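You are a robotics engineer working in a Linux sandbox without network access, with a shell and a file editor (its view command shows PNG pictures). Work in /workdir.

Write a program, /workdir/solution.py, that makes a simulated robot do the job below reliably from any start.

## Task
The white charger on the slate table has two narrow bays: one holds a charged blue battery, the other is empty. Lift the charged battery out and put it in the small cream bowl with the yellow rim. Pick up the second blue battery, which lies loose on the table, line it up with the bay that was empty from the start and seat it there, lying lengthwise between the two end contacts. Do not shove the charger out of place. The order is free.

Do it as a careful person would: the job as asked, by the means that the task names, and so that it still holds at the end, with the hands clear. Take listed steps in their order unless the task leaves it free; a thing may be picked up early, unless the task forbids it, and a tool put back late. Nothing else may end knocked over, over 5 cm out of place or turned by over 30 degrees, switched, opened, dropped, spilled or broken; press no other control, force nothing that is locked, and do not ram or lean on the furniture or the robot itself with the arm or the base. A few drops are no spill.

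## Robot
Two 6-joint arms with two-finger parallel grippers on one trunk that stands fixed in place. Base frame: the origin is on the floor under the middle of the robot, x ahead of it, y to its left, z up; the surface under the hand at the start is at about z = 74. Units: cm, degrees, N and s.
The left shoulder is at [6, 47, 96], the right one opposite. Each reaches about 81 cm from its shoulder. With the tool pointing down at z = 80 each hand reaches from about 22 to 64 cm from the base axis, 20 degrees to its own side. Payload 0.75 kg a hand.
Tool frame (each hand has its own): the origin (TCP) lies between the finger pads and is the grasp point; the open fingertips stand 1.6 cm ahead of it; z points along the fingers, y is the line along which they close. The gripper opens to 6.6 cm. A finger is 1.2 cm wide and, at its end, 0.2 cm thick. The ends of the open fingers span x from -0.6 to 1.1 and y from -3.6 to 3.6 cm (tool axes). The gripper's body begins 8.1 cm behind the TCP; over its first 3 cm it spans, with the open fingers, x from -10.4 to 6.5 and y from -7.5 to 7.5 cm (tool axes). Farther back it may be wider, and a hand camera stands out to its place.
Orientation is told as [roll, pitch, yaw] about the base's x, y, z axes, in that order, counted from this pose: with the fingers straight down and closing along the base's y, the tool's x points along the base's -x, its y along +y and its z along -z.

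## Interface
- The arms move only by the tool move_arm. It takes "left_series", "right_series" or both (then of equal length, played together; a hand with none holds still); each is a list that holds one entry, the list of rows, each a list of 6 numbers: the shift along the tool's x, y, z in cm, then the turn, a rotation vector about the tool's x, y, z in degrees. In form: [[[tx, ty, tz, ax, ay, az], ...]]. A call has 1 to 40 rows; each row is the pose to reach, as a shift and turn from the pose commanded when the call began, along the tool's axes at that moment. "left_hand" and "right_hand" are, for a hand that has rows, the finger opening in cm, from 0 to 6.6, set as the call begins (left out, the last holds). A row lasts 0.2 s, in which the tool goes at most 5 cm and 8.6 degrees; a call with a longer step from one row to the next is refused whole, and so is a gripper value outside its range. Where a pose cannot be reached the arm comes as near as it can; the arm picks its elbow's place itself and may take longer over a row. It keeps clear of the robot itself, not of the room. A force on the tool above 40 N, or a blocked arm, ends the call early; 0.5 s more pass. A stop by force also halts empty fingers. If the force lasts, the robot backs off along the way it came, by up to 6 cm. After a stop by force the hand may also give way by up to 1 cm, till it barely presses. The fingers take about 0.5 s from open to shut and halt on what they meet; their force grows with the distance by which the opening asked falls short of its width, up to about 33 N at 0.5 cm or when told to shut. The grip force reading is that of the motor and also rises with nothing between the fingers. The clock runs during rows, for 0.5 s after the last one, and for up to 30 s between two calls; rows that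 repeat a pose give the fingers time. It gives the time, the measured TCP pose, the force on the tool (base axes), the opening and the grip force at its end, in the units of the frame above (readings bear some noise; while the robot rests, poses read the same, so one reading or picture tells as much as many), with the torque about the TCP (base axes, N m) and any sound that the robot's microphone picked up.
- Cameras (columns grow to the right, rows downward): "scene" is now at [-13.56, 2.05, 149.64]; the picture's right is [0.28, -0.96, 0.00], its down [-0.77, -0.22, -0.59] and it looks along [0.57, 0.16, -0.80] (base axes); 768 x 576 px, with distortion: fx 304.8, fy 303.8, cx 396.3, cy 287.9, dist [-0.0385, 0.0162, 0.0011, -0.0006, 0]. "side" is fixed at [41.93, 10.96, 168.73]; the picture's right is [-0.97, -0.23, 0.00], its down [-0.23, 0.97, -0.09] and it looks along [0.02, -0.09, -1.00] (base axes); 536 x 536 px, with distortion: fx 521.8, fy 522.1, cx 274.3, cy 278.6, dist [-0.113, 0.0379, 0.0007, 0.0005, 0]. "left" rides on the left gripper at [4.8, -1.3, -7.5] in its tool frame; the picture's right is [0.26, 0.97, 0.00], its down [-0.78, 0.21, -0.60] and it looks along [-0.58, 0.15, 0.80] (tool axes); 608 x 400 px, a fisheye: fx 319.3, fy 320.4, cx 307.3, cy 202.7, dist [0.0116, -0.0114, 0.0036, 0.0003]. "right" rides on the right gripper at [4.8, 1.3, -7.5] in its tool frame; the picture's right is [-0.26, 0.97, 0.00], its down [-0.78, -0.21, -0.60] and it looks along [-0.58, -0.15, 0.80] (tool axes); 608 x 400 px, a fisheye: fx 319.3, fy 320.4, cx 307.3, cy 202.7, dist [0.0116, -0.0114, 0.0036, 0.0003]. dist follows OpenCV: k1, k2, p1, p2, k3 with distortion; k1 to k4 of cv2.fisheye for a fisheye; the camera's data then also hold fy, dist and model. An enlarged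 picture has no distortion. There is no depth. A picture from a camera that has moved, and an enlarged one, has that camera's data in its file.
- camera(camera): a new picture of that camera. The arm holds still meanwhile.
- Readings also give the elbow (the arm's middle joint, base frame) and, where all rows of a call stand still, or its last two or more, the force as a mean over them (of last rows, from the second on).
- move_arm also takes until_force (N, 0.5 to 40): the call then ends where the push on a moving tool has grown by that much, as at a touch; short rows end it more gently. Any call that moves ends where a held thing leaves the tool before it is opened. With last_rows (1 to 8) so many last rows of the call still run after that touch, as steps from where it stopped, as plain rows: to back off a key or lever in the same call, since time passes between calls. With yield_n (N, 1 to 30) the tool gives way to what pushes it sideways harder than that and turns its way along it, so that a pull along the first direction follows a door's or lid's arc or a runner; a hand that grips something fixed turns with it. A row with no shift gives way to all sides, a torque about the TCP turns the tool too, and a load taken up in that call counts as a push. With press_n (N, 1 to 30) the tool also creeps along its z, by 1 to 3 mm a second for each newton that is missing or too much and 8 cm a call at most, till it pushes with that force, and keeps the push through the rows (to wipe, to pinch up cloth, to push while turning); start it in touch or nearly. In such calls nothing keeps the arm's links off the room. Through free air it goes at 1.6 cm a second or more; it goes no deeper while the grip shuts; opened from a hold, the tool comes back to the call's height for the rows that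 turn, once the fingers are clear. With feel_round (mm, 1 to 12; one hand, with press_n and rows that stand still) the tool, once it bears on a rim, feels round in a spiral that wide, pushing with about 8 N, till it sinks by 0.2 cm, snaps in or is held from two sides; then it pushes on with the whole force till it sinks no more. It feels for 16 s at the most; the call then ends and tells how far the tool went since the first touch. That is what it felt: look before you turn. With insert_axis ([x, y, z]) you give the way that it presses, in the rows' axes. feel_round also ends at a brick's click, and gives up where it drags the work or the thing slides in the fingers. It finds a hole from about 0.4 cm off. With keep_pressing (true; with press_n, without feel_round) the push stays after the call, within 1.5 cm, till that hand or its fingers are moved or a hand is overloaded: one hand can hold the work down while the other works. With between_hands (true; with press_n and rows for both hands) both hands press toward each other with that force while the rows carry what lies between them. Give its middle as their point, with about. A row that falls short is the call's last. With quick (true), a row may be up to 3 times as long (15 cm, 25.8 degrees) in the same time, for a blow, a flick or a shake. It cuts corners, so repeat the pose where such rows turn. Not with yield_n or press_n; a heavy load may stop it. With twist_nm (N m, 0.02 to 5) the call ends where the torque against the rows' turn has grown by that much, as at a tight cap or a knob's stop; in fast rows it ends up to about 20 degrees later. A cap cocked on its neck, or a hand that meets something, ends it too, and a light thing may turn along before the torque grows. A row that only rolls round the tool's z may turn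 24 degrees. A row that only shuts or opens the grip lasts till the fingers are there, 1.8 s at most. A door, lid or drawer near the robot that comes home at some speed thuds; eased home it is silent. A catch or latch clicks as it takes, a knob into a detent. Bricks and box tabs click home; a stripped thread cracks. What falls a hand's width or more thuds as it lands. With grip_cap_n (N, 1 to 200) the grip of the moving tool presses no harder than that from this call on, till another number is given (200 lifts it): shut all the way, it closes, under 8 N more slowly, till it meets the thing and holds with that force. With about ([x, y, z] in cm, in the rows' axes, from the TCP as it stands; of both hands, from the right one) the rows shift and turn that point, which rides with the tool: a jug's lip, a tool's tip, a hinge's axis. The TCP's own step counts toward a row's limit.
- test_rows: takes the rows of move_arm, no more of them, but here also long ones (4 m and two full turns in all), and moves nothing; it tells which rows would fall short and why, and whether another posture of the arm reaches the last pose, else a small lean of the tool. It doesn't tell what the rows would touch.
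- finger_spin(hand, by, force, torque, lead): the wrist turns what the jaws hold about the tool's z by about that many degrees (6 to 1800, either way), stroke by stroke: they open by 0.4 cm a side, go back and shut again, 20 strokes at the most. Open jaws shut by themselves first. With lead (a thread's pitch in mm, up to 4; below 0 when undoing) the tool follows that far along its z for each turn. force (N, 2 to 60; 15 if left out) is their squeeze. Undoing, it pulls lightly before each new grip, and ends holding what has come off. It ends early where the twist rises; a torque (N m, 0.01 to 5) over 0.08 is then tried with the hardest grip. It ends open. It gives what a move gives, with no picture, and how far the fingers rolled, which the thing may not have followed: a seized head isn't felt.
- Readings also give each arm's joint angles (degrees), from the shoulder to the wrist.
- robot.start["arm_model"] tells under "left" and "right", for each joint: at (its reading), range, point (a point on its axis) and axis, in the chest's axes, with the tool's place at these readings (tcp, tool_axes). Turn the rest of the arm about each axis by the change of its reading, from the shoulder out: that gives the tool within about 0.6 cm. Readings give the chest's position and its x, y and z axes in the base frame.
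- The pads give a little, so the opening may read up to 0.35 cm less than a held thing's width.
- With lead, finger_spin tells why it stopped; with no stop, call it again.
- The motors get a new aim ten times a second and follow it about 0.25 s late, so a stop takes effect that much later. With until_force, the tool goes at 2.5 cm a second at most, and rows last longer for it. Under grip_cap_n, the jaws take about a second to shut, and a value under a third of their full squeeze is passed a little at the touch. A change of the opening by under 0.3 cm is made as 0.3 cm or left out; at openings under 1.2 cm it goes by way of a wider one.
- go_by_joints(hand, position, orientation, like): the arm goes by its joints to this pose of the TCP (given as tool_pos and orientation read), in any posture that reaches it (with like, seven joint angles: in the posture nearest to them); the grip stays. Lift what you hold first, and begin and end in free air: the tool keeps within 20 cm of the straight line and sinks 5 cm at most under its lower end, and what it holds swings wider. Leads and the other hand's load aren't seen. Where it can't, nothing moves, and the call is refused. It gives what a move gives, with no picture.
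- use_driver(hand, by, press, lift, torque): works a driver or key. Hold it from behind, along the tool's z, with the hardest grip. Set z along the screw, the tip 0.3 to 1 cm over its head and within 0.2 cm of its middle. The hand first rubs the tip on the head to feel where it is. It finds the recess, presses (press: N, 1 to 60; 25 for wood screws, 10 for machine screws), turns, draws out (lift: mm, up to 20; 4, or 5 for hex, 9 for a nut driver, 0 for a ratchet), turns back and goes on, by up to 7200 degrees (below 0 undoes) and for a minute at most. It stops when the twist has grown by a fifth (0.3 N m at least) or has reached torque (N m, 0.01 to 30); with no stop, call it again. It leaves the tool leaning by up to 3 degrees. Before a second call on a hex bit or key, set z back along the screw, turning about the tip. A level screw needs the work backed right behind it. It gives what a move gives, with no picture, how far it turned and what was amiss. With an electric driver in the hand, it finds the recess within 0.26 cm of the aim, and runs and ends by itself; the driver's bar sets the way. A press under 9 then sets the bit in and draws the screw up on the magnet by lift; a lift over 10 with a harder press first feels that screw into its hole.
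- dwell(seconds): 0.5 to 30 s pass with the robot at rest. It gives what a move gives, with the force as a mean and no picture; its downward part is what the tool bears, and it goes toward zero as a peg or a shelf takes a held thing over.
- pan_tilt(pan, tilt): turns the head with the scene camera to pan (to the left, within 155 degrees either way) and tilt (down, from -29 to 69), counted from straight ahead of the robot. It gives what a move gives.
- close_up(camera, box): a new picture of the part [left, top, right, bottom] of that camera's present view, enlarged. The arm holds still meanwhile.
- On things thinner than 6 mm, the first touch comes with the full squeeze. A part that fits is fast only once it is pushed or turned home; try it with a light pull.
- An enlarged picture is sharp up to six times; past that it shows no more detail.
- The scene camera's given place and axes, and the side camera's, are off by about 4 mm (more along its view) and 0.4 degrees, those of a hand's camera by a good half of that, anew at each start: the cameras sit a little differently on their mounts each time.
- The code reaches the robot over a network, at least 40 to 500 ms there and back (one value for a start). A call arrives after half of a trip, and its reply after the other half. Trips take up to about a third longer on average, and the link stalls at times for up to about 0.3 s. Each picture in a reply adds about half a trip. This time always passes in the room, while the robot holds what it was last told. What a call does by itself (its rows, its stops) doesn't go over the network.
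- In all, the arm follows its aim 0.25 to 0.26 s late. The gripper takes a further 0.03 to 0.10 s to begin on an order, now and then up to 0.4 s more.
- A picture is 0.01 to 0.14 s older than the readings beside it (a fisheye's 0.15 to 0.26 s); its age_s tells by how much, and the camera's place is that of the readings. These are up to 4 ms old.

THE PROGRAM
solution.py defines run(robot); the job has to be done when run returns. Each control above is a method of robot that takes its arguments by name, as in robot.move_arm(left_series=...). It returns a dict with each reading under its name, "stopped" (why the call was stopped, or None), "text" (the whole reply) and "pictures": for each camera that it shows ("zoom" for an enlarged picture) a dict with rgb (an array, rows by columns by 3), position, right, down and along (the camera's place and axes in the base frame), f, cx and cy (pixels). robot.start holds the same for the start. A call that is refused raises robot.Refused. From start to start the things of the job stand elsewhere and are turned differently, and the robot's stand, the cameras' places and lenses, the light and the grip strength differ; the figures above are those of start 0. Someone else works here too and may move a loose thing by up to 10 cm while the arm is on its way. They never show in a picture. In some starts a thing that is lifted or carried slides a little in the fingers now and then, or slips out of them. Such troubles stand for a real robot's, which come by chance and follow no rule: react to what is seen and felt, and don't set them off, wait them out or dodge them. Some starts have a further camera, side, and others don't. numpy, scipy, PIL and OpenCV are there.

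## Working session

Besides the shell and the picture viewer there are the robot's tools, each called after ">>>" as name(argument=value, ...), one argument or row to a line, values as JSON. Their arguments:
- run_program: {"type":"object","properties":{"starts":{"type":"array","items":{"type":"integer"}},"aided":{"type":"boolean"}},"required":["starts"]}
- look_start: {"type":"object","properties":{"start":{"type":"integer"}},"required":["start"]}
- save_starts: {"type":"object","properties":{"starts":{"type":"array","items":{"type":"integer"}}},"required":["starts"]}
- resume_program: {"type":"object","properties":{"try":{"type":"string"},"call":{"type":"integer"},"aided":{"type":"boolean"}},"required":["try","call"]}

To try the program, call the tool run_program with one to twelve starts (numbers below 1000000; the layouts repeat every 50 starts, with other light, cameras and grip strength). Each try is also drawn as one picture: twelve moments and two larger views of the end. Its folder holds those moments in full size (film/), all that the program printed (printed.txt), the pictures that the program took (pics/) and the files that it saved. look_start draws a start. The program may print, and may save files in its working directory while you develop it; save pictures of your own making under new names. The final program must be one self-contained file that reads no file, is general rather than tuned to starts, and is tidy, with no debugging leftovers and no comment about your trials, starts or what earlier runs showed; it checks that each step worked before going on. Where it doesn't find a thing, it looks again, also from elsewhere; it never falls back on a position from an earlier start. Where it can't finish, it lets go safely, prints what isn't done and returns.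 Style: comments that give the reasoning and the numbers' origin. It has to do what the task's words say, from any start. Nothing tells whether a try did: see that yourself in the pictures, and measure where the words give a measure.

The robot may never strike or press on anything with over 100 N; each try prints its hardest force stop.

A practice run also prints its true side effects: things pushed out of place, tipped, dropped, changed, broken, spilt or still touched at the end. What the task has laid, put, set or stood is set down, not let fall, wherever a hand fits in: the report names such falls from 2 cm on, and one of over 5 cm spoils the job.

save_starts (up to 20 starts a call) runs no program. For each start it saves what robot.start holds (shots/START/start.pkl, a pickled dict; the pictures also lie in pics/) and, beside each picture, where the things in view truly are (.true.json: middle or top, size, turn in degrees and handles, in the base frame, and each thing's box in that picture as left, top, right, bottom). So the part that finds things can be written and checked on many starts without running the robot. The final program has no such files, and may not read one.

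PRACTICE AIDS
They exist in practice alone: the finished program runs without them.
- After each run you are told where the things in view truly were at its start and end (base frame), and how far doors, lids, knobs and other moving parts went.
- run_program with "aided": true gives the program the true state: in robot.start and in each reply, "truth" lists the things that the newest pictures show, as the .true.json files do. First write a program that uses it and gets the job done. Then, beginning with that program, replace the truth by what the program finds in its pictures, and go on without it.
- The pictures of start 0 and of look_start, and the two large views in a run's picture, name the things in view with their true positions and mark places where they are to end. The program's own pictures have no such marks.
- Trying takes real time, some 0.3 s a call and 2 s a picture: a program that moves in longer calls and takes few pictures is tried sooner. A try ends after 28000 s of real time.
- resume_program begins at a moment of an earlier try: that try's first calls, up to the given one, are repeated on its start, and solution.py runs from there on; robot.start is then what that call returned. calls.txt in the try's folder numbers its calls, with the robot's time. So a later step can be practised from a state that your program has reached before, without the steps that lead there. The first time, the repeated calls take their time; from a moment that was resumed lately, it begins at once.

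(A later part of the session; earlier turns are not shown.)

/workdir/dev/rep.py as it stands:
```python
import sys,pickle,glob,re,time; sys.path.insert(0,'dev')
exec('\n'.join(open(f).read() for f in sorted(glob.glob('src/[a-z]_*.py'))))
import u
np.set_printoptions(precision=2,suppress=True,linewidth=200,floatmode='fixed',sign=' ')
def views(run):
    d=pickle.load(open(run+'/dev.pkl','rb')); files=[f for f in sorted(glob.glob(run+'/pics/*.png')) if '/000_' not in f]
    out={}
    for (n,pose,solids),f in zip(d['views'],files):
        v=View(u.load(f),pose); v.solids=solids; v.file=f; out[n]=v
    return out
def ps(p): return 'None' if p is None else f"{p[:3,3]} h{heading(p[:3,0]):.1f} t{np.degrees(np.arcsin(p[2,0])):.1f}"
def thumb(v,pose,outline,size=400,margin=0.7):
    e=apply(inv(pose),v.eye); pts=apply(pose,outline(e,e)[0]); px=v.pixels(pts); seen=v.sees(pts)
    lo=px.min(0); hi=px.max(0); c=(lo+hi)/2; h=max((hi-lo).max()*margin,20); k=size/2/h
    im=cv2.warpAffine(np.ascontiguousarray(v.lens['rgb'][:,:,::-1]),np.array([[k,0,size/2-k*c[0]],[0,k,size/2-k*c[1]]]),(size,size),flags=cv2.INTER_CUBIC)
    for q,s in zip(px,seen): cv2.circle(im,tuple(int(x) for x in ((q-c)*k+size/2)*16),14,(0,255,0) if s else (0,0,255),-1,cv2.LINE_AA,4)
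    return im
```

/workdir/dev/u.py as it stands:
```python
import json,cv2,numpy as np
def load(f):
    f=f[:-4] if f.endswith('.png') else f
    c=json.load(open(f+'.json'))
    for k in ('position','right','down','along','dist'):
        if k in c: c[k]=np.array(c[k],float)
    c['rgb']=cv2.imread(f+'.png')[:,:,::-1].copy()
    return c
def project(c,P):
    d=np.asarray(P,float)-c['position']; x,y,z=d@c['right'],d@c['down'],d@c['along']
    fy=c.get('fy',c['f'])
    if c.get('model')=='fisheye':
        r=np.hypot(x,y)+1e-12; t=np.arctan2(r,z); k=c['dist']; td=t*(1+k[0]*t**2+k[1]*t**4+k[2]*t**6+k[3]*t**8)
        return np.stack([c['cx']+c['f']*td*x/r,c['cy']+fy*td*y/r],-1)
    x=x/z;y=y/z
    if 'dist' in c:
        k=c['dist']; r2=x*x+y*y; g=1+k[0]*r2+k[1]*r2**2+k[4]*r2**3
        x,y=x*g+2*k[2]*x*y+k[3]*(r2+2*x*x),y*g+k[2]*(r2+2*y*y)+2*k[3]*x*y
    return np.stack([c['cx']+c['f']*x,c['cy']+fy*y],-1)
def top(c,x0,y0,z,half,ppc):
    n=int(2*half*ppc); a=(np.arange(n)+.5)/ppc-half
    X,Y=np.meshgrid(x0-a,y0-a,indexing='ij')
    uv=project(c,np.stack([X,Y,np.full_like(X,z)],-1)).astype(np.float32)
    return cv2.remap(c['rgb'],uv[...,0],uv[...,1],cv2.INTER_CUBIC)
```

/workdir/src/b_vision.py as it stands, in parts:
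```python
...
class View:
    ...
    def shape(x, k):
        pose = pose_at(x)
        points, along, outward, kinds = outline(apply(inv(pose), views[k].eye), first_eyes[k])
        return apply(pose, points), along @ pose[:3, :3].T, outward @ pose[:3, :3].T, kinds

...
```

```bash
cd /workdir && sed -n 60,420p runs/008_start7/dev.txt | cut -c1-190 | head -230
```

```text
  55.6   set_fingers right 0 -> 1.26 F 33.1 
  58.4   move right err [-0.02  0.20 -0.26  0.24  0.27 -0.05] 
  58.4       truth [([46.2, -7.1, 76.7], -90.0, 9), ([36.4, -32.5, 76.7], 169.0, 1)]
  58.4     fit#33 cell 31/48 [ 36.13 -32.77  76.37] h-101.7 t-4.7 moved [-0.07 -0.18 -0.06 -7.20  1.49 -0.11]
  58.4   check_hold held [ 0.04 -0.04 -0.44] axis [-0.96 -0.01  0.27] open 1.26 
  58.4 SEAT loose right
  66.2   travel right to [46.05 -2.91 79.50] err [-0.30 -0.06 -0.48 -0.22  0.76  0.09] q [ 52  53  55 -15  61  58] 
  66.2       truth [([46.2, -7.1, 76.7], -90.0, 9), ([46.3, -2.9, 79.8], -90.0, 5)]
  66.2     fit#35 cell 16/48 [45.19 -3.06 79.62] h-2.7 t-9.5 moved [ 0.09  0.01 -0.22 -0.71 -3.22 -3.34]
  66.2   check_hold held [ 0.04 -0.04 -0.44] axis [-0.96 -0.01  0.27] open 1.26 
  66.2       truth [([46.2, -7.1, 76.7], -90.0, 9), ([46.3, -2.9, 79.8], -90.0, 5)]
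  66.2     fit#36 charger 169/179 [44.34 -5.19 76.00] h-0.2 t-0.1 moved [ 0.01 -0.02  0.00 -0.07  0.11  0.06]
  66.2   correct left by [-0.01  0.02 -0.00  0.07 -0.11 -0.06] off [-0.23 -0.07  0.05  1.64 -0.97  3.02] shift [-0.27  0.26  0.01] 
  66.2     fit#36 cell 35/49 [46.17 -4.28 78.88] h-0.2 t2.7 moved [ 0.08 -0.50 -0.49  0.22 -3.01 -4.92]
  66.2   correct right by [ 0.57 -1.24 -0.55 -0.00 -3.43  0.06] off [-0.85  0.31  0.43  1.85 -4.49 -0.95] shift [-1.33 -2.37 -0.34] 
  66.2   watch in bay frame [ 0.28 -1.30  2.16] h0.1 t2.7 
  68.5   move right err [-0.13 -0.11 -0.30 -0.70  0.25 -0.12] 
  70.0   inch right err [-0.01  0.04 -0.24 -0.68  0.08  0.34] 
  70.0       truth [([46.2, -7.1, 76.7], -90.0, 9), ([46.0, -1.6, 79.1], -90.0, 4)]
  70.0     fit#39 cell 22/50 [45.52 -2.92 78.13] h-2.0 t-10.4 moved [ 0.14  0.05 -0.34 -0.57 -1.67 -2.80]
  70.0   check_hold held [ 0.04 -0.04 -0.44] axis [-0.96 -0.01  0.27] open 1.26 
  70.0       truth [([46.2, -7.1, 76.7], -90.0, 9), ([46.0, -1.6, 79.1], -90.0, 4)]
  70.0     fit#40 charger 162/176 [44.31 -5.16 76.00] h-0.3 t-0.1 moved [-0.02  0.01 -0.00  0.07  0.05  0.00]
  70.0   correct left by [ 0.02 -0.01  0.00 -0.07 -0.05 -0.00] off [-0.24 -0.06  0.06  1.71 -1.05  2.93] shift [-0.29  0.28  0.01] 
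  70.0     fit#40 cell 35/56 [45.90 -3.35 77.59] h0.1 t1.8 moved [ 0.02 -0.41 -0.48  0.00 -1.87  0.02]
  70.0   correct right by [ 0.02 -0.41 -0.48  0.00 -1.87  0.02] off [-0.76  0.68  0.66  0.02 -6.14 -0.03] shift [-1.89 -2.83 -0.51] 
  70.0   watch in bay frame [ 0.01 -0.37  0.88] h0.4 t1.8 
  72.1   move right err [-0.04 -0.11 -0.10 -0.18 -0.08  0.18] 
  73.3   inch right err [ 0.03  0.21 -0.05  0.70 -0.25  0.22] 
  74.7   inch right err [ 0.02  0.02 -0.09  0.06 -0.12  0.06] 
  74.7       truth [([46.2, -7.1, 76.7], -90.0, 9), ([45.9, -1.1, 79.7], -90.0, 5)]
  74.7     fit#44 cell 17/49 [45.42 -2.95 78.34] h-1.9 t-13.3 moved [ 0.01  0.05 -0.29 -0.57  1.45 -2.64]
  74.7   check_hold held [ 0.04 -0.04 -0.44] axis [-0.96 -0.01  0.27] open 1.26 
  74.7       truth [([46.2, -7.1, 76.7], -90.0, 9), ([45.9, -1.1, 79.7], -90.0, 5)]
  74.7     fit#45 charger 166/177 [44.34 -5.18 76.00] h-0.3 t0.0 moved [ 0.01 -0.00  0.00 -0.02 -0.01 -0.01]
  74.7   correct left by [-0.01  0.00 -0.00  0.02  0.01  0.01] off [-0.23 -0.06  0.05  1.68 -1.04  2.96] shift [-0.29  0.28  0.01] 
  74.7     fit#45 cell 37/58 [45.84 -2.80 78.37] h-1.9 t-1.6 moved [-0.07 -0.09  0.12  0.14  1.28  3.30]
  74.7   correct right by [-0.07  0.16  0.14  0.04  1.72 -1.68] off [-0.89  0.53  0.55  1.24 -4.64  1.04] shift [-1.50 -2.45 -0.43] 
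  74.7   watch in bay frame [-0.06  0.18  1.65] h-1.6 t-1.6 
  76.6   inch right err [ 0.07  0.11  0.01 -0.25 -0.30  0.09] 
  77.8   inch right err [ 0.02  0.03 -0.08 -0.40 -0.18  0.08] 
  77.8       truth [([46.2, -7.1, 76.7], -90.0, 9), ([46.0, -1.2, 79.7], -90.0, 4)]
  77.8     fit#48 cell 15/48 [45.44 -2.91 78.47] h-3.2 t-13.0 moved [ 0.01  0.06 -0.23 -0.53 -0.36 -2.19]
  77.8   check_hold held [ 0.04 -0.04 -0.44] axis [-0.96 -0.01  0.27] open 1.26 
  77.8       truth [([46.2, -7.1, 76.7], -90.0, 9), ([46.0, -1.2, 79.7], -90.0, 4)]
  77.8     fit#49 charger 169/177 [44.32 -5.16 75.98] h-0.3 t0.0 moved [-0.01  0.01 -0.02 -0.01 -0.03  0.02]
  77.8   correct left by [ 0.01 -0.01  0.02  0.01  0.03 -0.02] off [-0.23 -0.08  0.04  1.67 -0.97  2.98] shift [-0.26  0.26  0.02] 
  77.8     fit#49 cell 38/57 [45.94 -3.01 78.22] h0.3 t1.8 moved [ 0.03 -0.06 -0.07 -0.05 -3.20  2.16]
  77.8   correct right by [ 0.03 -0.06 -0.07  0.01 -3.20  2.16] off [-0.54  0.71  0.69 -1.23 -7.16  0.21] shift [-2.28 -2.93 -0.54] 
  77.8   watch in bay frame [ 0.05 -0.03  1.51] h0.6 t1.8 
  79.9   inch right err [-0.02 -0.05 -0.10 -0.16  0.30  0.11] 
  79.9       truth [([46.2, -7.1, 76.7], -90.0, 9), ([45.9, -1.3, 78.6], -90.0, 4)]
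  79.9     fit#51 cell 20/49 [45.56 -3.04 77.12] h-1.8 t-8.4 moved [ 0.20  0.03 -0.38 -0.52 -2.06 -3.09]
  79.9   check_hold held [ 0.04 -0.04 -0.44] axis [-0.96 -0.01  0.27] open 1.26 
  79.9       truth [([46.2, -7.1, 76.7], -90.0, 9), ([45.9, -1.3, 78.6], -90.0, 4)]
  79.9     fit#52 charger 145/166 [44.32 -5.18 76.00] h-0.3 t0.0 moved [-0.01 -0.00  0.00 -0.01 -0.01 -0.00]
  79.9   correct left by [ 0.01  0.00 -0.00  0.01  0.01  0.00] off [-0.24 -0.07  0.04  1.67 -0.96  2.99] shift [-0.25  0.26  0.02] 
  79.9     fit#52 cell 31/55 [45.81 -2.53 77.49] h-0.8 t-1.6 moved [-0.06  0.26  0.36  0.01  3.12 -1.22]
  79.9   correct right by [-0.06  0.51  0.38  0.05  3.12 -1.22] off [-0.74  0.35  0.45  1.44 -4.61  0.13] shift [-1.43 -2.22 -0.37] 
  79.9   watch in bay frame [-0.09  0.46  0.77] h-0.5 t-1.6 
  82.0   move right err [ 0.08  0.13  0.38  0.25 -0.20 -0.20] 
  83.1   inch right err [-0.17 -0.27 -0.40 -0.97  0.48  0.22] 
  84.5   inch right err [-0.02  0.06  0.06 -0.05  0.04  0.30] 
  85.7   inch right err [-0.01  0.06  0.10  0.13  0.01 -0.08] 
  85.7       truth [([46.2, -7.1, 76.7], -90.0, 9), ([46.0, -1.7, 79.5], -89.0, 4)]
  85.7     fit#57 cell 25/48 [45.88 -2.90 78.42] h0.4 t-0.1 moved [-0.01  0.02  0.00  0.00  0.06  0.79]
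  85.7   check_hold held [ 0.05 -0.01 -0.44] axis [-0.96  0.00  0.27] open 1.26 
  85.7       truth [([46.2, -7.1, 76.7], -90.0, 9), ([46.0, -1.7, 79.5], -89.0, 4)]
  85.7     fit#58 charger 168/177 [44.31 -5.16 75.99] h-0.4 t-0.0 moved [-0.02  0.01 -0.01  0.06  0.04 -0.09]
  85.7   correct left by [ 0.02 -0.01  0.01 -0.06 -0.04  0.09] off [-0.24 -0.07  0.05  1.70 -1.06  3.02] shift [-0.29  0.28  0.01] 
  85.7     fit#58 cell 34/58 [45.85 -2.69 78.66] h-3.9 t-0.1 moved [-0.02  0.22  0.24 -0.02 -0.37  0.67]
  85.7   correct right by [-0.02  0.22  0.24 -0.02  0.06 -4.31] off [-0.65  0.22  0.34  0.44 -3.55  4.78] shift [-1.49 -1.65 -0.31] 
  85.7   watch in bay frame [-0.04  0.30  1.94] h-3.6 t-0.1 
  87.7   move right err [ 0.01 -0.02  0.14 -0.21 -0.09 -0.19] 
  88.9   inch right err [-0.16 -0.16 -0.38 -0.28  0.07  0.13] 
  90.1   inch right err [ 0.18  0.17  0.63  1.02 -0.93 -0.06] 
  91.5   inch right err [ 0.20  0.21  0.51  1.08 -0.94  0.14] 
  91.5       truth [([46.2, -7.1, 76.7], -90.0, 9), ([46.3, -1.8, 79.5], -86.0, 4)]
  91.5     fit#63 cell 25/50 [46.02 -2.79 78.78] h-1.1 t-1.5 moved [ 0.19 -0.01 -0.04 -0.10 -3.53 -1.51]
  91.5   check_hold held [ 0.12 -0.03 -0.42] axis [-0.95 -0.02  0.31] open 1.26 
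  91.5       truth [([46.2, -7.1, 76.7], -90.0, 9), ([46.3, -1.8, 79.5], -86.0, 4)]
  91.5     fit#64 charger 170/177 [44.36 -5.19 76.01] h-0.3 t0.0 moved [ 0.03 -0.02  0.01 -0.00 -0.03 -0.00]
  91.5   correct left by [-0.03  0.02 -0.01  0.00  0.03  0.00] off [-0.24 -0.07  0.05  1.71 -1.04  3.02] shift [-0.30  0.29  0.01] 
  91.5     fit#64 cell 24/74 [46.01 -2.16 79.16] h-0.5 t3.9 moved [-0.01  0.63  0.38 -0.42 -5.91  5.56]
  91.5 LET_GO loose right
  94.1   move right err [-0.05 -0.08 -0.10 -0.23  0.09  0.06] 
  94.1 LAY_DOWN loose right
 106.5   travel right to [ 29.85   0.19  76.15] err [-0.09 -0.21  0.02 -0.34  0.14 -0.17] q [ 57  46  73  19  57 -80] 
 106.5       truth [([46.2, -7.1, 76.7], -90.0, 9), ([30.3, 1.3, 77.8], 34.0, 13)]
 106.5     fit#68 cell 36/53 [29.90 -0.17 76.16] h119.9 t-3.0 moved [-0.26  0.47 -0.37  7.98  4.58 -0.02]
 106.5   check_hold held [ 0.20 -0.04 -0.06] axis [-0.94 -0.02  0.35] open 1.26 
 109.0   move right err [-0.12 -0.15 -0.07 -0.27  0.28  0.01] 
 110.0   set_fingers right 2.3 -> 2.28 F 0.1 
 113.6   move right err [ 0.02 -0.03 -0.02  0.06 -0.15  0.24] 
 113.6       truth [([46.2, -7.1, 76.7], -90.0, 9), ([30.2, 1.6, 74.7], 36.0, 9)]
 113.6     cells#72 ['[30.39 -0.95 74.44] h120.0 t0.0 L0.86']
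 113.6     fit#72 cell 91/98 [30.15 -0.22 73.22] h120.4 t-4.4 moved [-0.23  0.73 -1.22 -3.84 -2.21  0.42]
 113.6     fit#72 cell 73/98 [ 29.45   1.01  72.98] h-59.5 t4.0 moved [-0.05  0.12 -0.14  0.36  0.22  0.08]
 113.6 TROUBLE Trouble('the held cell cannot be made out')
 113.6 SURVEY
 119.1   travel left to [  36.00   36.00  104.00] err [ 0.09  0.09 -0.04  0.06 -0.14 -0.00] q [20 -6 98 -2 89 17] 
 126.0   travel right to [ 36.00 -36.00 104.00] err [ 0.05 -0.17 -0.37 -0.13  0.66 -0.10] q [22 -3 94  0 93 17] 
 126.0       truth [([46.2, -7.1, 76.7], -90.0, 9), ([30.2, 1.6, 74.7], 36.0, 9)]
 126.0       truth [([46.2, -7.1, 76.7], -90.0, 9), ([30.2, 1.6, 74.7], 36.0, 9)]
 126.0     fit#76 charger 170/170 [44.52 -5.19 75.76] h-0.3 t0.2 moved [ 0.12  0.01 -0.24 -0.01 -0.16 -0.30]
 126.0     bowl#76 [ 40.25  19.50  74.00] h0.0 t0.0
 132.1   travel left to [ 46.73   8.16  90.54] err [ 0.09  0.15  0.00  0.34 -0.04  0.21] q [ 34  32  76  31  58 -74] 
 132.1       truth [([46.2, -7.1, 76.7], -90.0, 9), ([30.2, 1.6, 74.7], 36.0, 9)]
 132.1     fit#78 charger 195/200 [44.33 -5.16 76.01] h-0.3 t0.0 moved [-0.00  0.02  0.01 -0.03 -0.05 -0.01]
 132.1   correct left by [ 0.00 -0.02 -0.01  0.03  0.05  0.01] off [-0.23 -0.07  0.05  1.69 -1.00  3.07] shift [-0.27  0.26  0.01] 
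 132.1     cells#78 ['[47.32 -7.42 76.72] h180.0 t0.0 L0.94']
 132.1     fit#78 cell 55/67 [45.91 -7.22 76.67] h-1.2 t-0.6 moved [-0.11  0.20 -0.05 -0.00  0.57 -1.21]
 132.1     cells#76 ['[47.35 -7.49 74.72] h0.0 t0.0 L0.90', '[ 29.68   1.72  74.72] h128.0 t0.0 L0.90']
 132.1   survey charger [44.33 -5.17 76.00] h-0.3 t0.0 bowl [ 40.25  19.50  74.00] h0.0 t0.0 loose [ 29.68   1.72  74.72] h128.0 t0.0 charged [45.91 -7.22 76.67] h-1.2 t-0.6 missing set() 
 132.1 CARRY loose
 132.1   plan right grip axis [-0.94  0.00  0.34] pitch 20 roll 0 
 132.1       truth [([46.2, -7.1, 76.7], -90.0, 9), ([30.2, 1.6, 74.7], 36.0, 9)]
 132.1     fit#79 charger 197/200 [44.32 -5.16 75.99] h-0.3 t-0.0 moved [-0.01  0.01 -0.01  0.04  0.00  0.01]
 132.1   correct left by [ 0.01 -0.01  0.01 -0.04 -0.00 -0.01] off [-0.24 -0.06  0.05  1.74 -1.02  3.03] shift [-0.26  0.27  0.01] 
 132.1 PICK loose right
 133.9   set_fingers right 3.0 -> 2.97 F 0.0 
 141.1   travel right to [31.07 -0.06 80.08] err [ 0.01 -0.16 -0.17 -0.27  0.20 -0.13] q [ 55  45  68  21  66 -88] 
 141.1       truth [([46.2, -7.1, 76.7], -90.0, 9), ([30.2, 1.6, 74.7], 36.0, 9)]
 141.1     cells#82 ['[30.78 -1.15 74.72] h120.0 t0.0 L0.84']
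 141.1     fit#82 cell 95/98 [30.26 -0.32 73.44] h120.1 t-5.9 moved [-0.52  0.83 -1.27 -5.12 -2.95  0.06]
 141.1     fit#82 cell 72/98 [ 29.56   0.89  73.16] h-59.9 t5.3 moved [-0.06  0.10 -0.15  0.48  0.28  0.04]
 144.6   move right err [ 0.01 -0.16  0.01 -0.20  0.40  0.02] 
 144.6       truth [([46.2, -7.1, 76.7], -90.0, 9), ([30.2, 1.6, 74.7], 36.0, 9)]
 144.6     fit#84 cell 87/98 [ 30.09   0.15  73.35] h120.4 t-4.0 moved [ 0.08  0.04 -0.04  1.62  0.98  0.34]
 146.8   move right err [-0.01  0.12  0.00 -0.02 -0.15 -0.00] 
 146.8       truth [([46.2, -7.1, 76.7], -90.0, 9), ([30.2, 1.6, 74.7], 36.0, 9)]
 146.8     fit#86 cell 85/98 [ 29.87   0.22  73.37] h120.6 t-3.7 moved [ 0.12 -0.02  0.04  0.25  0.17  0.21]
 148.4   inch right err [ 0.15  0.08  0.19 -0.01 -0.20  0.22] 
 149.6   inch right err [-0.05  0.02  0.04 -0.19  0.42 -0.32] 
 150.7   inch right err [-0.01 -0.08 -0.01 -0.32  0.19  0.27] 
 152.5   inch right err [-0.00 -0.03  0.03  0.39  0.47  0.12] 
 152.5       truth [([46.2, -7.1, 76.7], -90.0, 9), ([30.2, 1.6, 74.7], 36.0, 9)]
 152.5     fit#91 cell 81/98 [ 29.78   0.14  73.40] h120.5 t-4.1 moved [ 0.13  0.05  0.03 -0.51  0.11  4.86]
 153.7   set_fingers right 0 -> 1.26 F 33.1 
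 156.5   move right err [-0.04 -0.15 -0.03 -0.39  0.03  0.14] 
 156.5       truth [([46.2, -7.1, 76.7], -90.0, 9), ([30.2, 1.5, 76.9], 36.0, 14)]
 156.5     fit#94 cell 19/49 [30.23 -0.57 75.77] h118.8 t-22.9 moved [-0.25  0.40 -0.29  5.17  2.00 -1.73]
 156.5   check_hold held [-0.28  0.00 -0.21] axis [-0.93 -0.01  0.36] open 1.26 
 156.5 SEAT loose right
 168.3   travel right to [45.70 -2.98 79.62] err [-0.09  0.11 -0.19  0.38  0.13  0.26] q [ 54  55  51 -19  66  56] 
 168.3       truth [([46.2, -7.1, 76.7], -90.0, 9), ([46.0, -2.0, 80.2], -84.0, 13)]
 168.3     fit#97 cell 22/51 [44.96 -2.83 79.93] h-3.8 t-18.4 moved [ 0.16  0.05 -0.19 -1.14  0.33 -3.47]
 168.3   check_hold held [-0.28  0.00 -0.21] axis [-0.93 -0.01  0.36] open 1.26 
 168.3       truth [([46.2, -7.1, 76.7], -90.0, 9), ([46.0, -2.0, 80.2], -84.0, 13)]
 168.3     fit#98 charger 149/158 [44.34 -5.20 75.99] h-0.3 t-0.1 moved [ 0.01 -0.03 -0.01 -0.05  0.05 -0.04]
 168.3   correct left by [-0.01  0.03  0.01  0.05 -0.05  0.04] off [-0.23 -0.09  0.04  1.63 -1.04  3.12] shift [-0.31  0.27  0.02] 
 168.3     fit#98 cell 42/54 [45.91 -3.50 79.02] h3.4 t-5.1 moved [ 0.36 -0.63 -0.70  0.01  4.97  3.45]
 168.3   correct right by [ 0.11 -0.63 -0.70 -0.14  4.97  3.45] off [-1.49  0.32  0.44  5.95 -2.19 -1.73] shift [-0.26 -2.13 -0.28] 
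 168.3   watch in bay frame [ 0.02 -0.52  2.31] h3.7 t-5.1 
 170.6   move right err [ 0.05  0.03 -0.04  0.24  0.23 -0.13] 
 171.8   inch right err [-0.23 -0.01 -0.35  0.01  0.70  0.09] 
 173.1   inch right err [-0.02  0.01 -0.30  0.11  0.11 -0.05] 
 173.1       truth [([46.2, -7.1, 76.7], -90.0, 9), ([46.0, -1.4, 79.2], -89.0, 12)]
 173.1     fit#102 cell 19/50 [45.25 -2.90 78.10] h-4.0 t-15.9 moved [ 0.63  0.06 -0.32 -1.49 -8.18 -3.24]
 173.1   check_hold held [-0.28  0.00 -0.21] axis [-0.93 -0.01  0.36] open 1.26 
 173.1       truth [([46.2, -7.1, 76.7], -90.0, 9), ([46.0, -1.4, 79.2], -89.0, 12)]
 173.1     fit#103 charger 121/137 [44.36 -5.19 76.01] h-0.3 t0.3 moved [ 0.03 -0.02  0.01  0.15 -0.28  0.02]
 173.1   correct left by [-0.03  0.02 -0.01 -0.15  0.28 -0.02] off [-0.30 -0.03  0.06  1.95 -0.88  2.99] shift [-0.21  0.33 -0.00] 
 173.1     fit#103 cell 45/53 [46.00 -3.19 77.72] h0.6 t2.1 moved [ 0.13 -0.22 -0.30 -0.01 -2.20  0.98]
 173.1   correct right by [ 0.13 -0.22 -0.30  0.01 -2.20  0.98] off [-1.35  0.67  0.65  3.70 -3.96 -1.19] shift [-0.77 -2.55 -0.44] 
 173.1   watch in bay frame [ 0.11 -0.21  1.01] h0.9 t2.1 
 175.0   move right err [-0.36  0.08 -0.24  0.34  0.39  0.18] 
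 176.6   inch right err [ 0.24  0.23  0.01  0.55 -1.07 -0.34] 
 178.2   inch right err [ 0.03 -0.09 -0.09 -0.43 -0.46 -0.07] 
 179.3   inch right err [-0.02  0.11 -0.13 -0.02 -0.33  0.22] 
 179.3       truth [([46.2, -7.1, 76.7], -90.0, 9), ([45.9, -1.1, 79.7], -89.0, 12)]
 179.3     fit#108 cell 20/53 [44.91 -2.82 78.41] h-4.7 t-20.4 moved [ 0.30  0.05 -0.17 -1.75 -3.24 -3.97]
 179.3   check_hold held [-0.28  0.00 -0.21] axis [-0.93 -0.01  0.36] open 1.26 
 179.3       truth [([46.2, -7.1, 76.7], -90.0, 9), ([45.9, -1.1, 79.7], -89.0, 12)]
 179.3     fit#109 charger 125/137 [44.32 -5.16 76.00] h-0.3 t-0.2 moved [-0.01  0.01 -0.00 -0.06  0.17  0.02]
 179.3   correct left by [ 0.01 -0.01  0.00  0.06 -0.17 -0.02] off [-0.26 -0.06  0.05  1.80 -0.98  3.01] shift [-0.27  0.30  0.01] 
 179.3     fit#109 cell 43/51 [45.75 -2.60 78.48] h-0.0 t0.5 moved [-0.12  0.27  0.29 -0.00 -0.12  0.08]
 179.3   correct right by [-0.12  0.27  0.29 -0.00 -0.12  0.08] off [-1.21  0.50  0.55  3.61 -3.76 -1.17] shift [-0.82 -2.38 -0.38] 
 179.3   watch in bay frame [-0.15  0.38  1.76] h0.3 t0.5 
 181.4   inch right err [-0.04 -0.10  0.01 -1.23 -0.17 -0.19] 
 182.6   inch right err [ 0.04  0.02  0.08 -1.17 -0.27  0.12] 
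 182.6       truth [([46.2, -7.1, 76.7], -90.0, 9), ([46.0, -1.5, 79.7], -89.0, 13)]
 182.6     fit#112 cell 17/51 [44.97 -2.89 78.81] h-4.1 t-18.7 moved [ 0.30  0.06 -0.12 -1.41 -4.52 -3.21]
 182.6   check_hold held [-0.28  0.00 -0.21] axis [-0.93 -0.01  0.36] open 1.26 
 182.6       truth [([46.2, -7.1, 76.7], -90.0, 9), ([46.0, -1.5, 79.7], -89.0, 13)]
 182.6     fit#113 charger 134/139 [44.33 -5.17 76.02] h-0.3 t-0.0 moved [-0.00  0.00  0.02 -0.06  0.02  0.00]
 182.6   correct left by [ 0.00 -0.00 -0.02  0.06 -0.02 -0.00] off [-0.25 -0.06  0.05  1.72 -0.98  3.05] shift [-0.27  0.28  0.01] 
 182.6     fit#113 cell 36/52 [45.84 -2.64 78.73] h-5.5 t-0.4 moved [-0.09  0.32  0.18  0.11  1.23 -0.61]
 182.6   correct right by [-0.09  0.32  0.18  0.13  1.13 -5.61] off [-1.24  0.34  0.36  4.01 -1.15  3.76] shift [-0.47 -1.36 -0.30] 
 182.6   watch in bay frame [-0.05  0.34  2.02] h-5.2 t-0.4 
 184.9   move right err [-0.18 -0.01 -0.03 -0.14  0.05 -0.32] 
 186.3   inch right err [ 0.13 -0.03  0.04 -0.06 -0.55  0.13] 
 187.7   inch right err [ 0.08 -0.04  0.03  0.05 -0.38  0.09] 
 188.9   inch right err [-0.07 -0.03 -0.03  0.13 -0.10 -0.01] 
 188.9       truth [([46.2, -7.1, 76.7], -90.0, 9), ([46.0, -1.8, 79.3], -84.0, 12)]
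 188.9     fit#118 cell 20/56 [44.89 -2.96 78.51] h-4.9 t-20.1 moved [ 0.32  0.05 -0.18 -1.78 -3.69 -3.98]
 188.9   check_hold held [-0.28  0.00 -0.21] axis [-0.93 -0.01  0.36] open 1.26 
 188.9       truth [([46.2, -7.1, 76.7], -90.0, 9), ([46.0, -1.8, 79.3], -84.0, 12)]
 188.9     fit#119 charger 131/139 [44.33 -5.21 76.03] h-0.3 t0.1 moved [ 0.00 -0.04  0.03 -0.05 -0.05  0.03]
 188.9   correct left by [-0.00  0.04 -0.03  0.05  0.05 -0.03] off [-0.26 -0.05  0.05  1.70 -0.91  3.05] shift [-0.23  0.28  0.01] 
 188.9     fit#119 cell 32/52 [45.85 -2.93 78.41] h-0.7 t1.6 moved [ 0.03  0.08  0.12 -0.01 -1.50 -0.36]
 188.9   correct right by [ 0.03  0.08  0.12 -0.01 -1.50 -0.36] off [-1.05  0.38  0.38  2.31 -1.68  5.18] shift [-0.81 -1.32 -0.34] 
 188.9   watch in bay frame [-0.04  0.06  1.69] h-0.4 t1.6 
 191.1   inch right err [-0.05 -0.20 -0.27 -0.68  0.19 -0.13] 
 191.1       truth [([46.2, -7.1, 76.7], -90.0, 9), ([46.0, -2.1, 77.7], -84.0, 13)]
 191.1     fit#121 cell 20/55 [44.93 -3.12 76.97] h-5.3 t-18.3 moved [ 0.34  0.05 -0.17 -1.62 -4.17 -3.71]
 191.1   check_hold held [-0.28  0.00 -0.21] axis [-0.93 -0.01  0.36] open 1.26 
 191.1       truth [([46.2, -7.1, 76.7], -90.0, 9), ([46.0, -2.1, 77.7], -84.0, 13)]
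 191.1     fit#122 charger 105/122 [44.30 -5.16 75.99] h-0.3 t0.0 moved [-0.02  0.01 -0.01  0.18 -0.04 -0.01]
 191.1   correct left by [ 0.02 -0.01  0.01 -0.18  0.04  0.01] off [-0.31 -0.01  0.08  1.95 -0.96  2.88] shift [-0.21  0.34 -0.01] 
 191.1     fit#122 cell 34/45 [45.88 -3.37 76.57] h4.2 t-1.0 moved [ 0.03 -0.19 -0.20 -0.17  2.36 -0.03]
 191.1   correct right by [ 0.03 -0.19 -0.20 -0.19  2.42  4.97] off [-1.40  0.31  0.43  5.81 -2.15 -1.76] shift [-0.21 -1.90 -0.26] 
 191.1   watch in bay frame [-0.01 -0.39 -0.14] h4.5 t-1.0 
 193.6   move right err [ 0.07  0.10  0.31 -0.11 -0.16  0.30] 
 194.8   inch right err [ 0.05  0.04  0.08 -0.29  0.01  0.12] 
 195.9   inch right err [-0.00  0.05 -0.07 -0.11  0.01 -0.35] 
 195.9       truth [([46.2, -7.1, 76.7], -90.0, 9), ([46.0, -1.7, 79.4], -89.0, 12)]
 195.9     fit#126 cell 18/52 [44.91 -2.86 78.53] h-4.5 t-19.7 moved [ 0.27  0.06 -0.12 -1.51 -4.20 -3.27]
 195.9   check_hold held [-0.28  0.00 -0.21] axis [-0.93 -0.01  0.36] open 1.26 
 195.9       truth [([46.2, -7.1, 76.7], -90.0, 9), ([46.0, -1.7, 79.4], -89.0, 12)]
 195.9     fit#127 charger 128/140 [44.33 -5.16 75.99] h-0.3 t-0.2 moved [ 0.01  0.02 -0.01 -0.20  0.22  0.04]
 195.9   correct left by [-0.01 -0.02  0.01  0.20 -0.22 -0.04] off [-0.23 -0.08  0.04  1.60 -1.01  3.03] shift [-0.28  0.26  0.02] 
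 195.9     fit#127 cell 41/50 [45.86 -2.72 78.59] h-0.6 t2.2 moved [-0.03  0.22  0.35 -0.22 -2.19  5.06]
 195.9   correct right by [-0.03  0.22  0.35 -0.02 -2.20  0.06] off [-1.06  0.27  0.41  3.48 -2.95 -0.35] shift [-0.73 -1.88 -0.27] 
 195.9   watch in bay frame [-0.03  0.26  1.87] h-0.3 t2.2 
 197.8   inch right err [ 0.04  0.05 -0.02 -0.93 -0.06 -0.06] 
 199.2   inch right err [-0.08 -0.06 -0.08 -1.21  0.15 -0.02] 
 200.4   inch right err [-0.07 -0.02 -0.09 -1.12  0.11  0.02] 
 200.4       truth [([46.2, -7.1, 76.7], -90.0, 9), ([46.0, -2.0, 79.3], -89.0, 13)]
 200.4     fit#131 cell 20/53 [44.93 -2.95 78.66] h-5.2 t-17.7 moved [ 0.37  0.03 -0.19 -1.54 -4.09 -3.63]
```

```bash
cd /workdir && cat > dev/show.py <<'E'
exec(open('dev/rep.py').read())
run=sys.argv[1]; V=views(run); ims=[]
for n in map(int,sys.argv[3:]):
    v=V[n]; im=np.ascontiguousarray(v.lens['rgb'][:,:,::-1]); im=cv2.resize(im,(int(im.shape[1]*520/im.shape[0]),520),interpolation=cv2.INTER_CUBIC)
    c=np.zeros((520,790,3),np.uint8); c[:,:im.shape[1]]=im[:,:790]; cv2.putText(c,f'#{n}',(3,18),0,0.7,(0,255,255),2); ims.append(c); print(n,v.file)
while len(ims)%2: ims.append(ims[0]*0)
cv2.imwrite(sys.argv[2],np.vstack([np.hstack(ims[i:i+2]) for i in range(0,len(ims),2)]))
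E
python3 dev/show.py runs/008_start7 /tmp/a.png 35 36 51 52
```

```text
35 runs/008_start7/pics/044_right.png
36 runs/008_start7/pics/045_zoom.png
51 runs/008_start7/pics/062_right.png
52 runs/008_start7/pics/063_zoom.png
```

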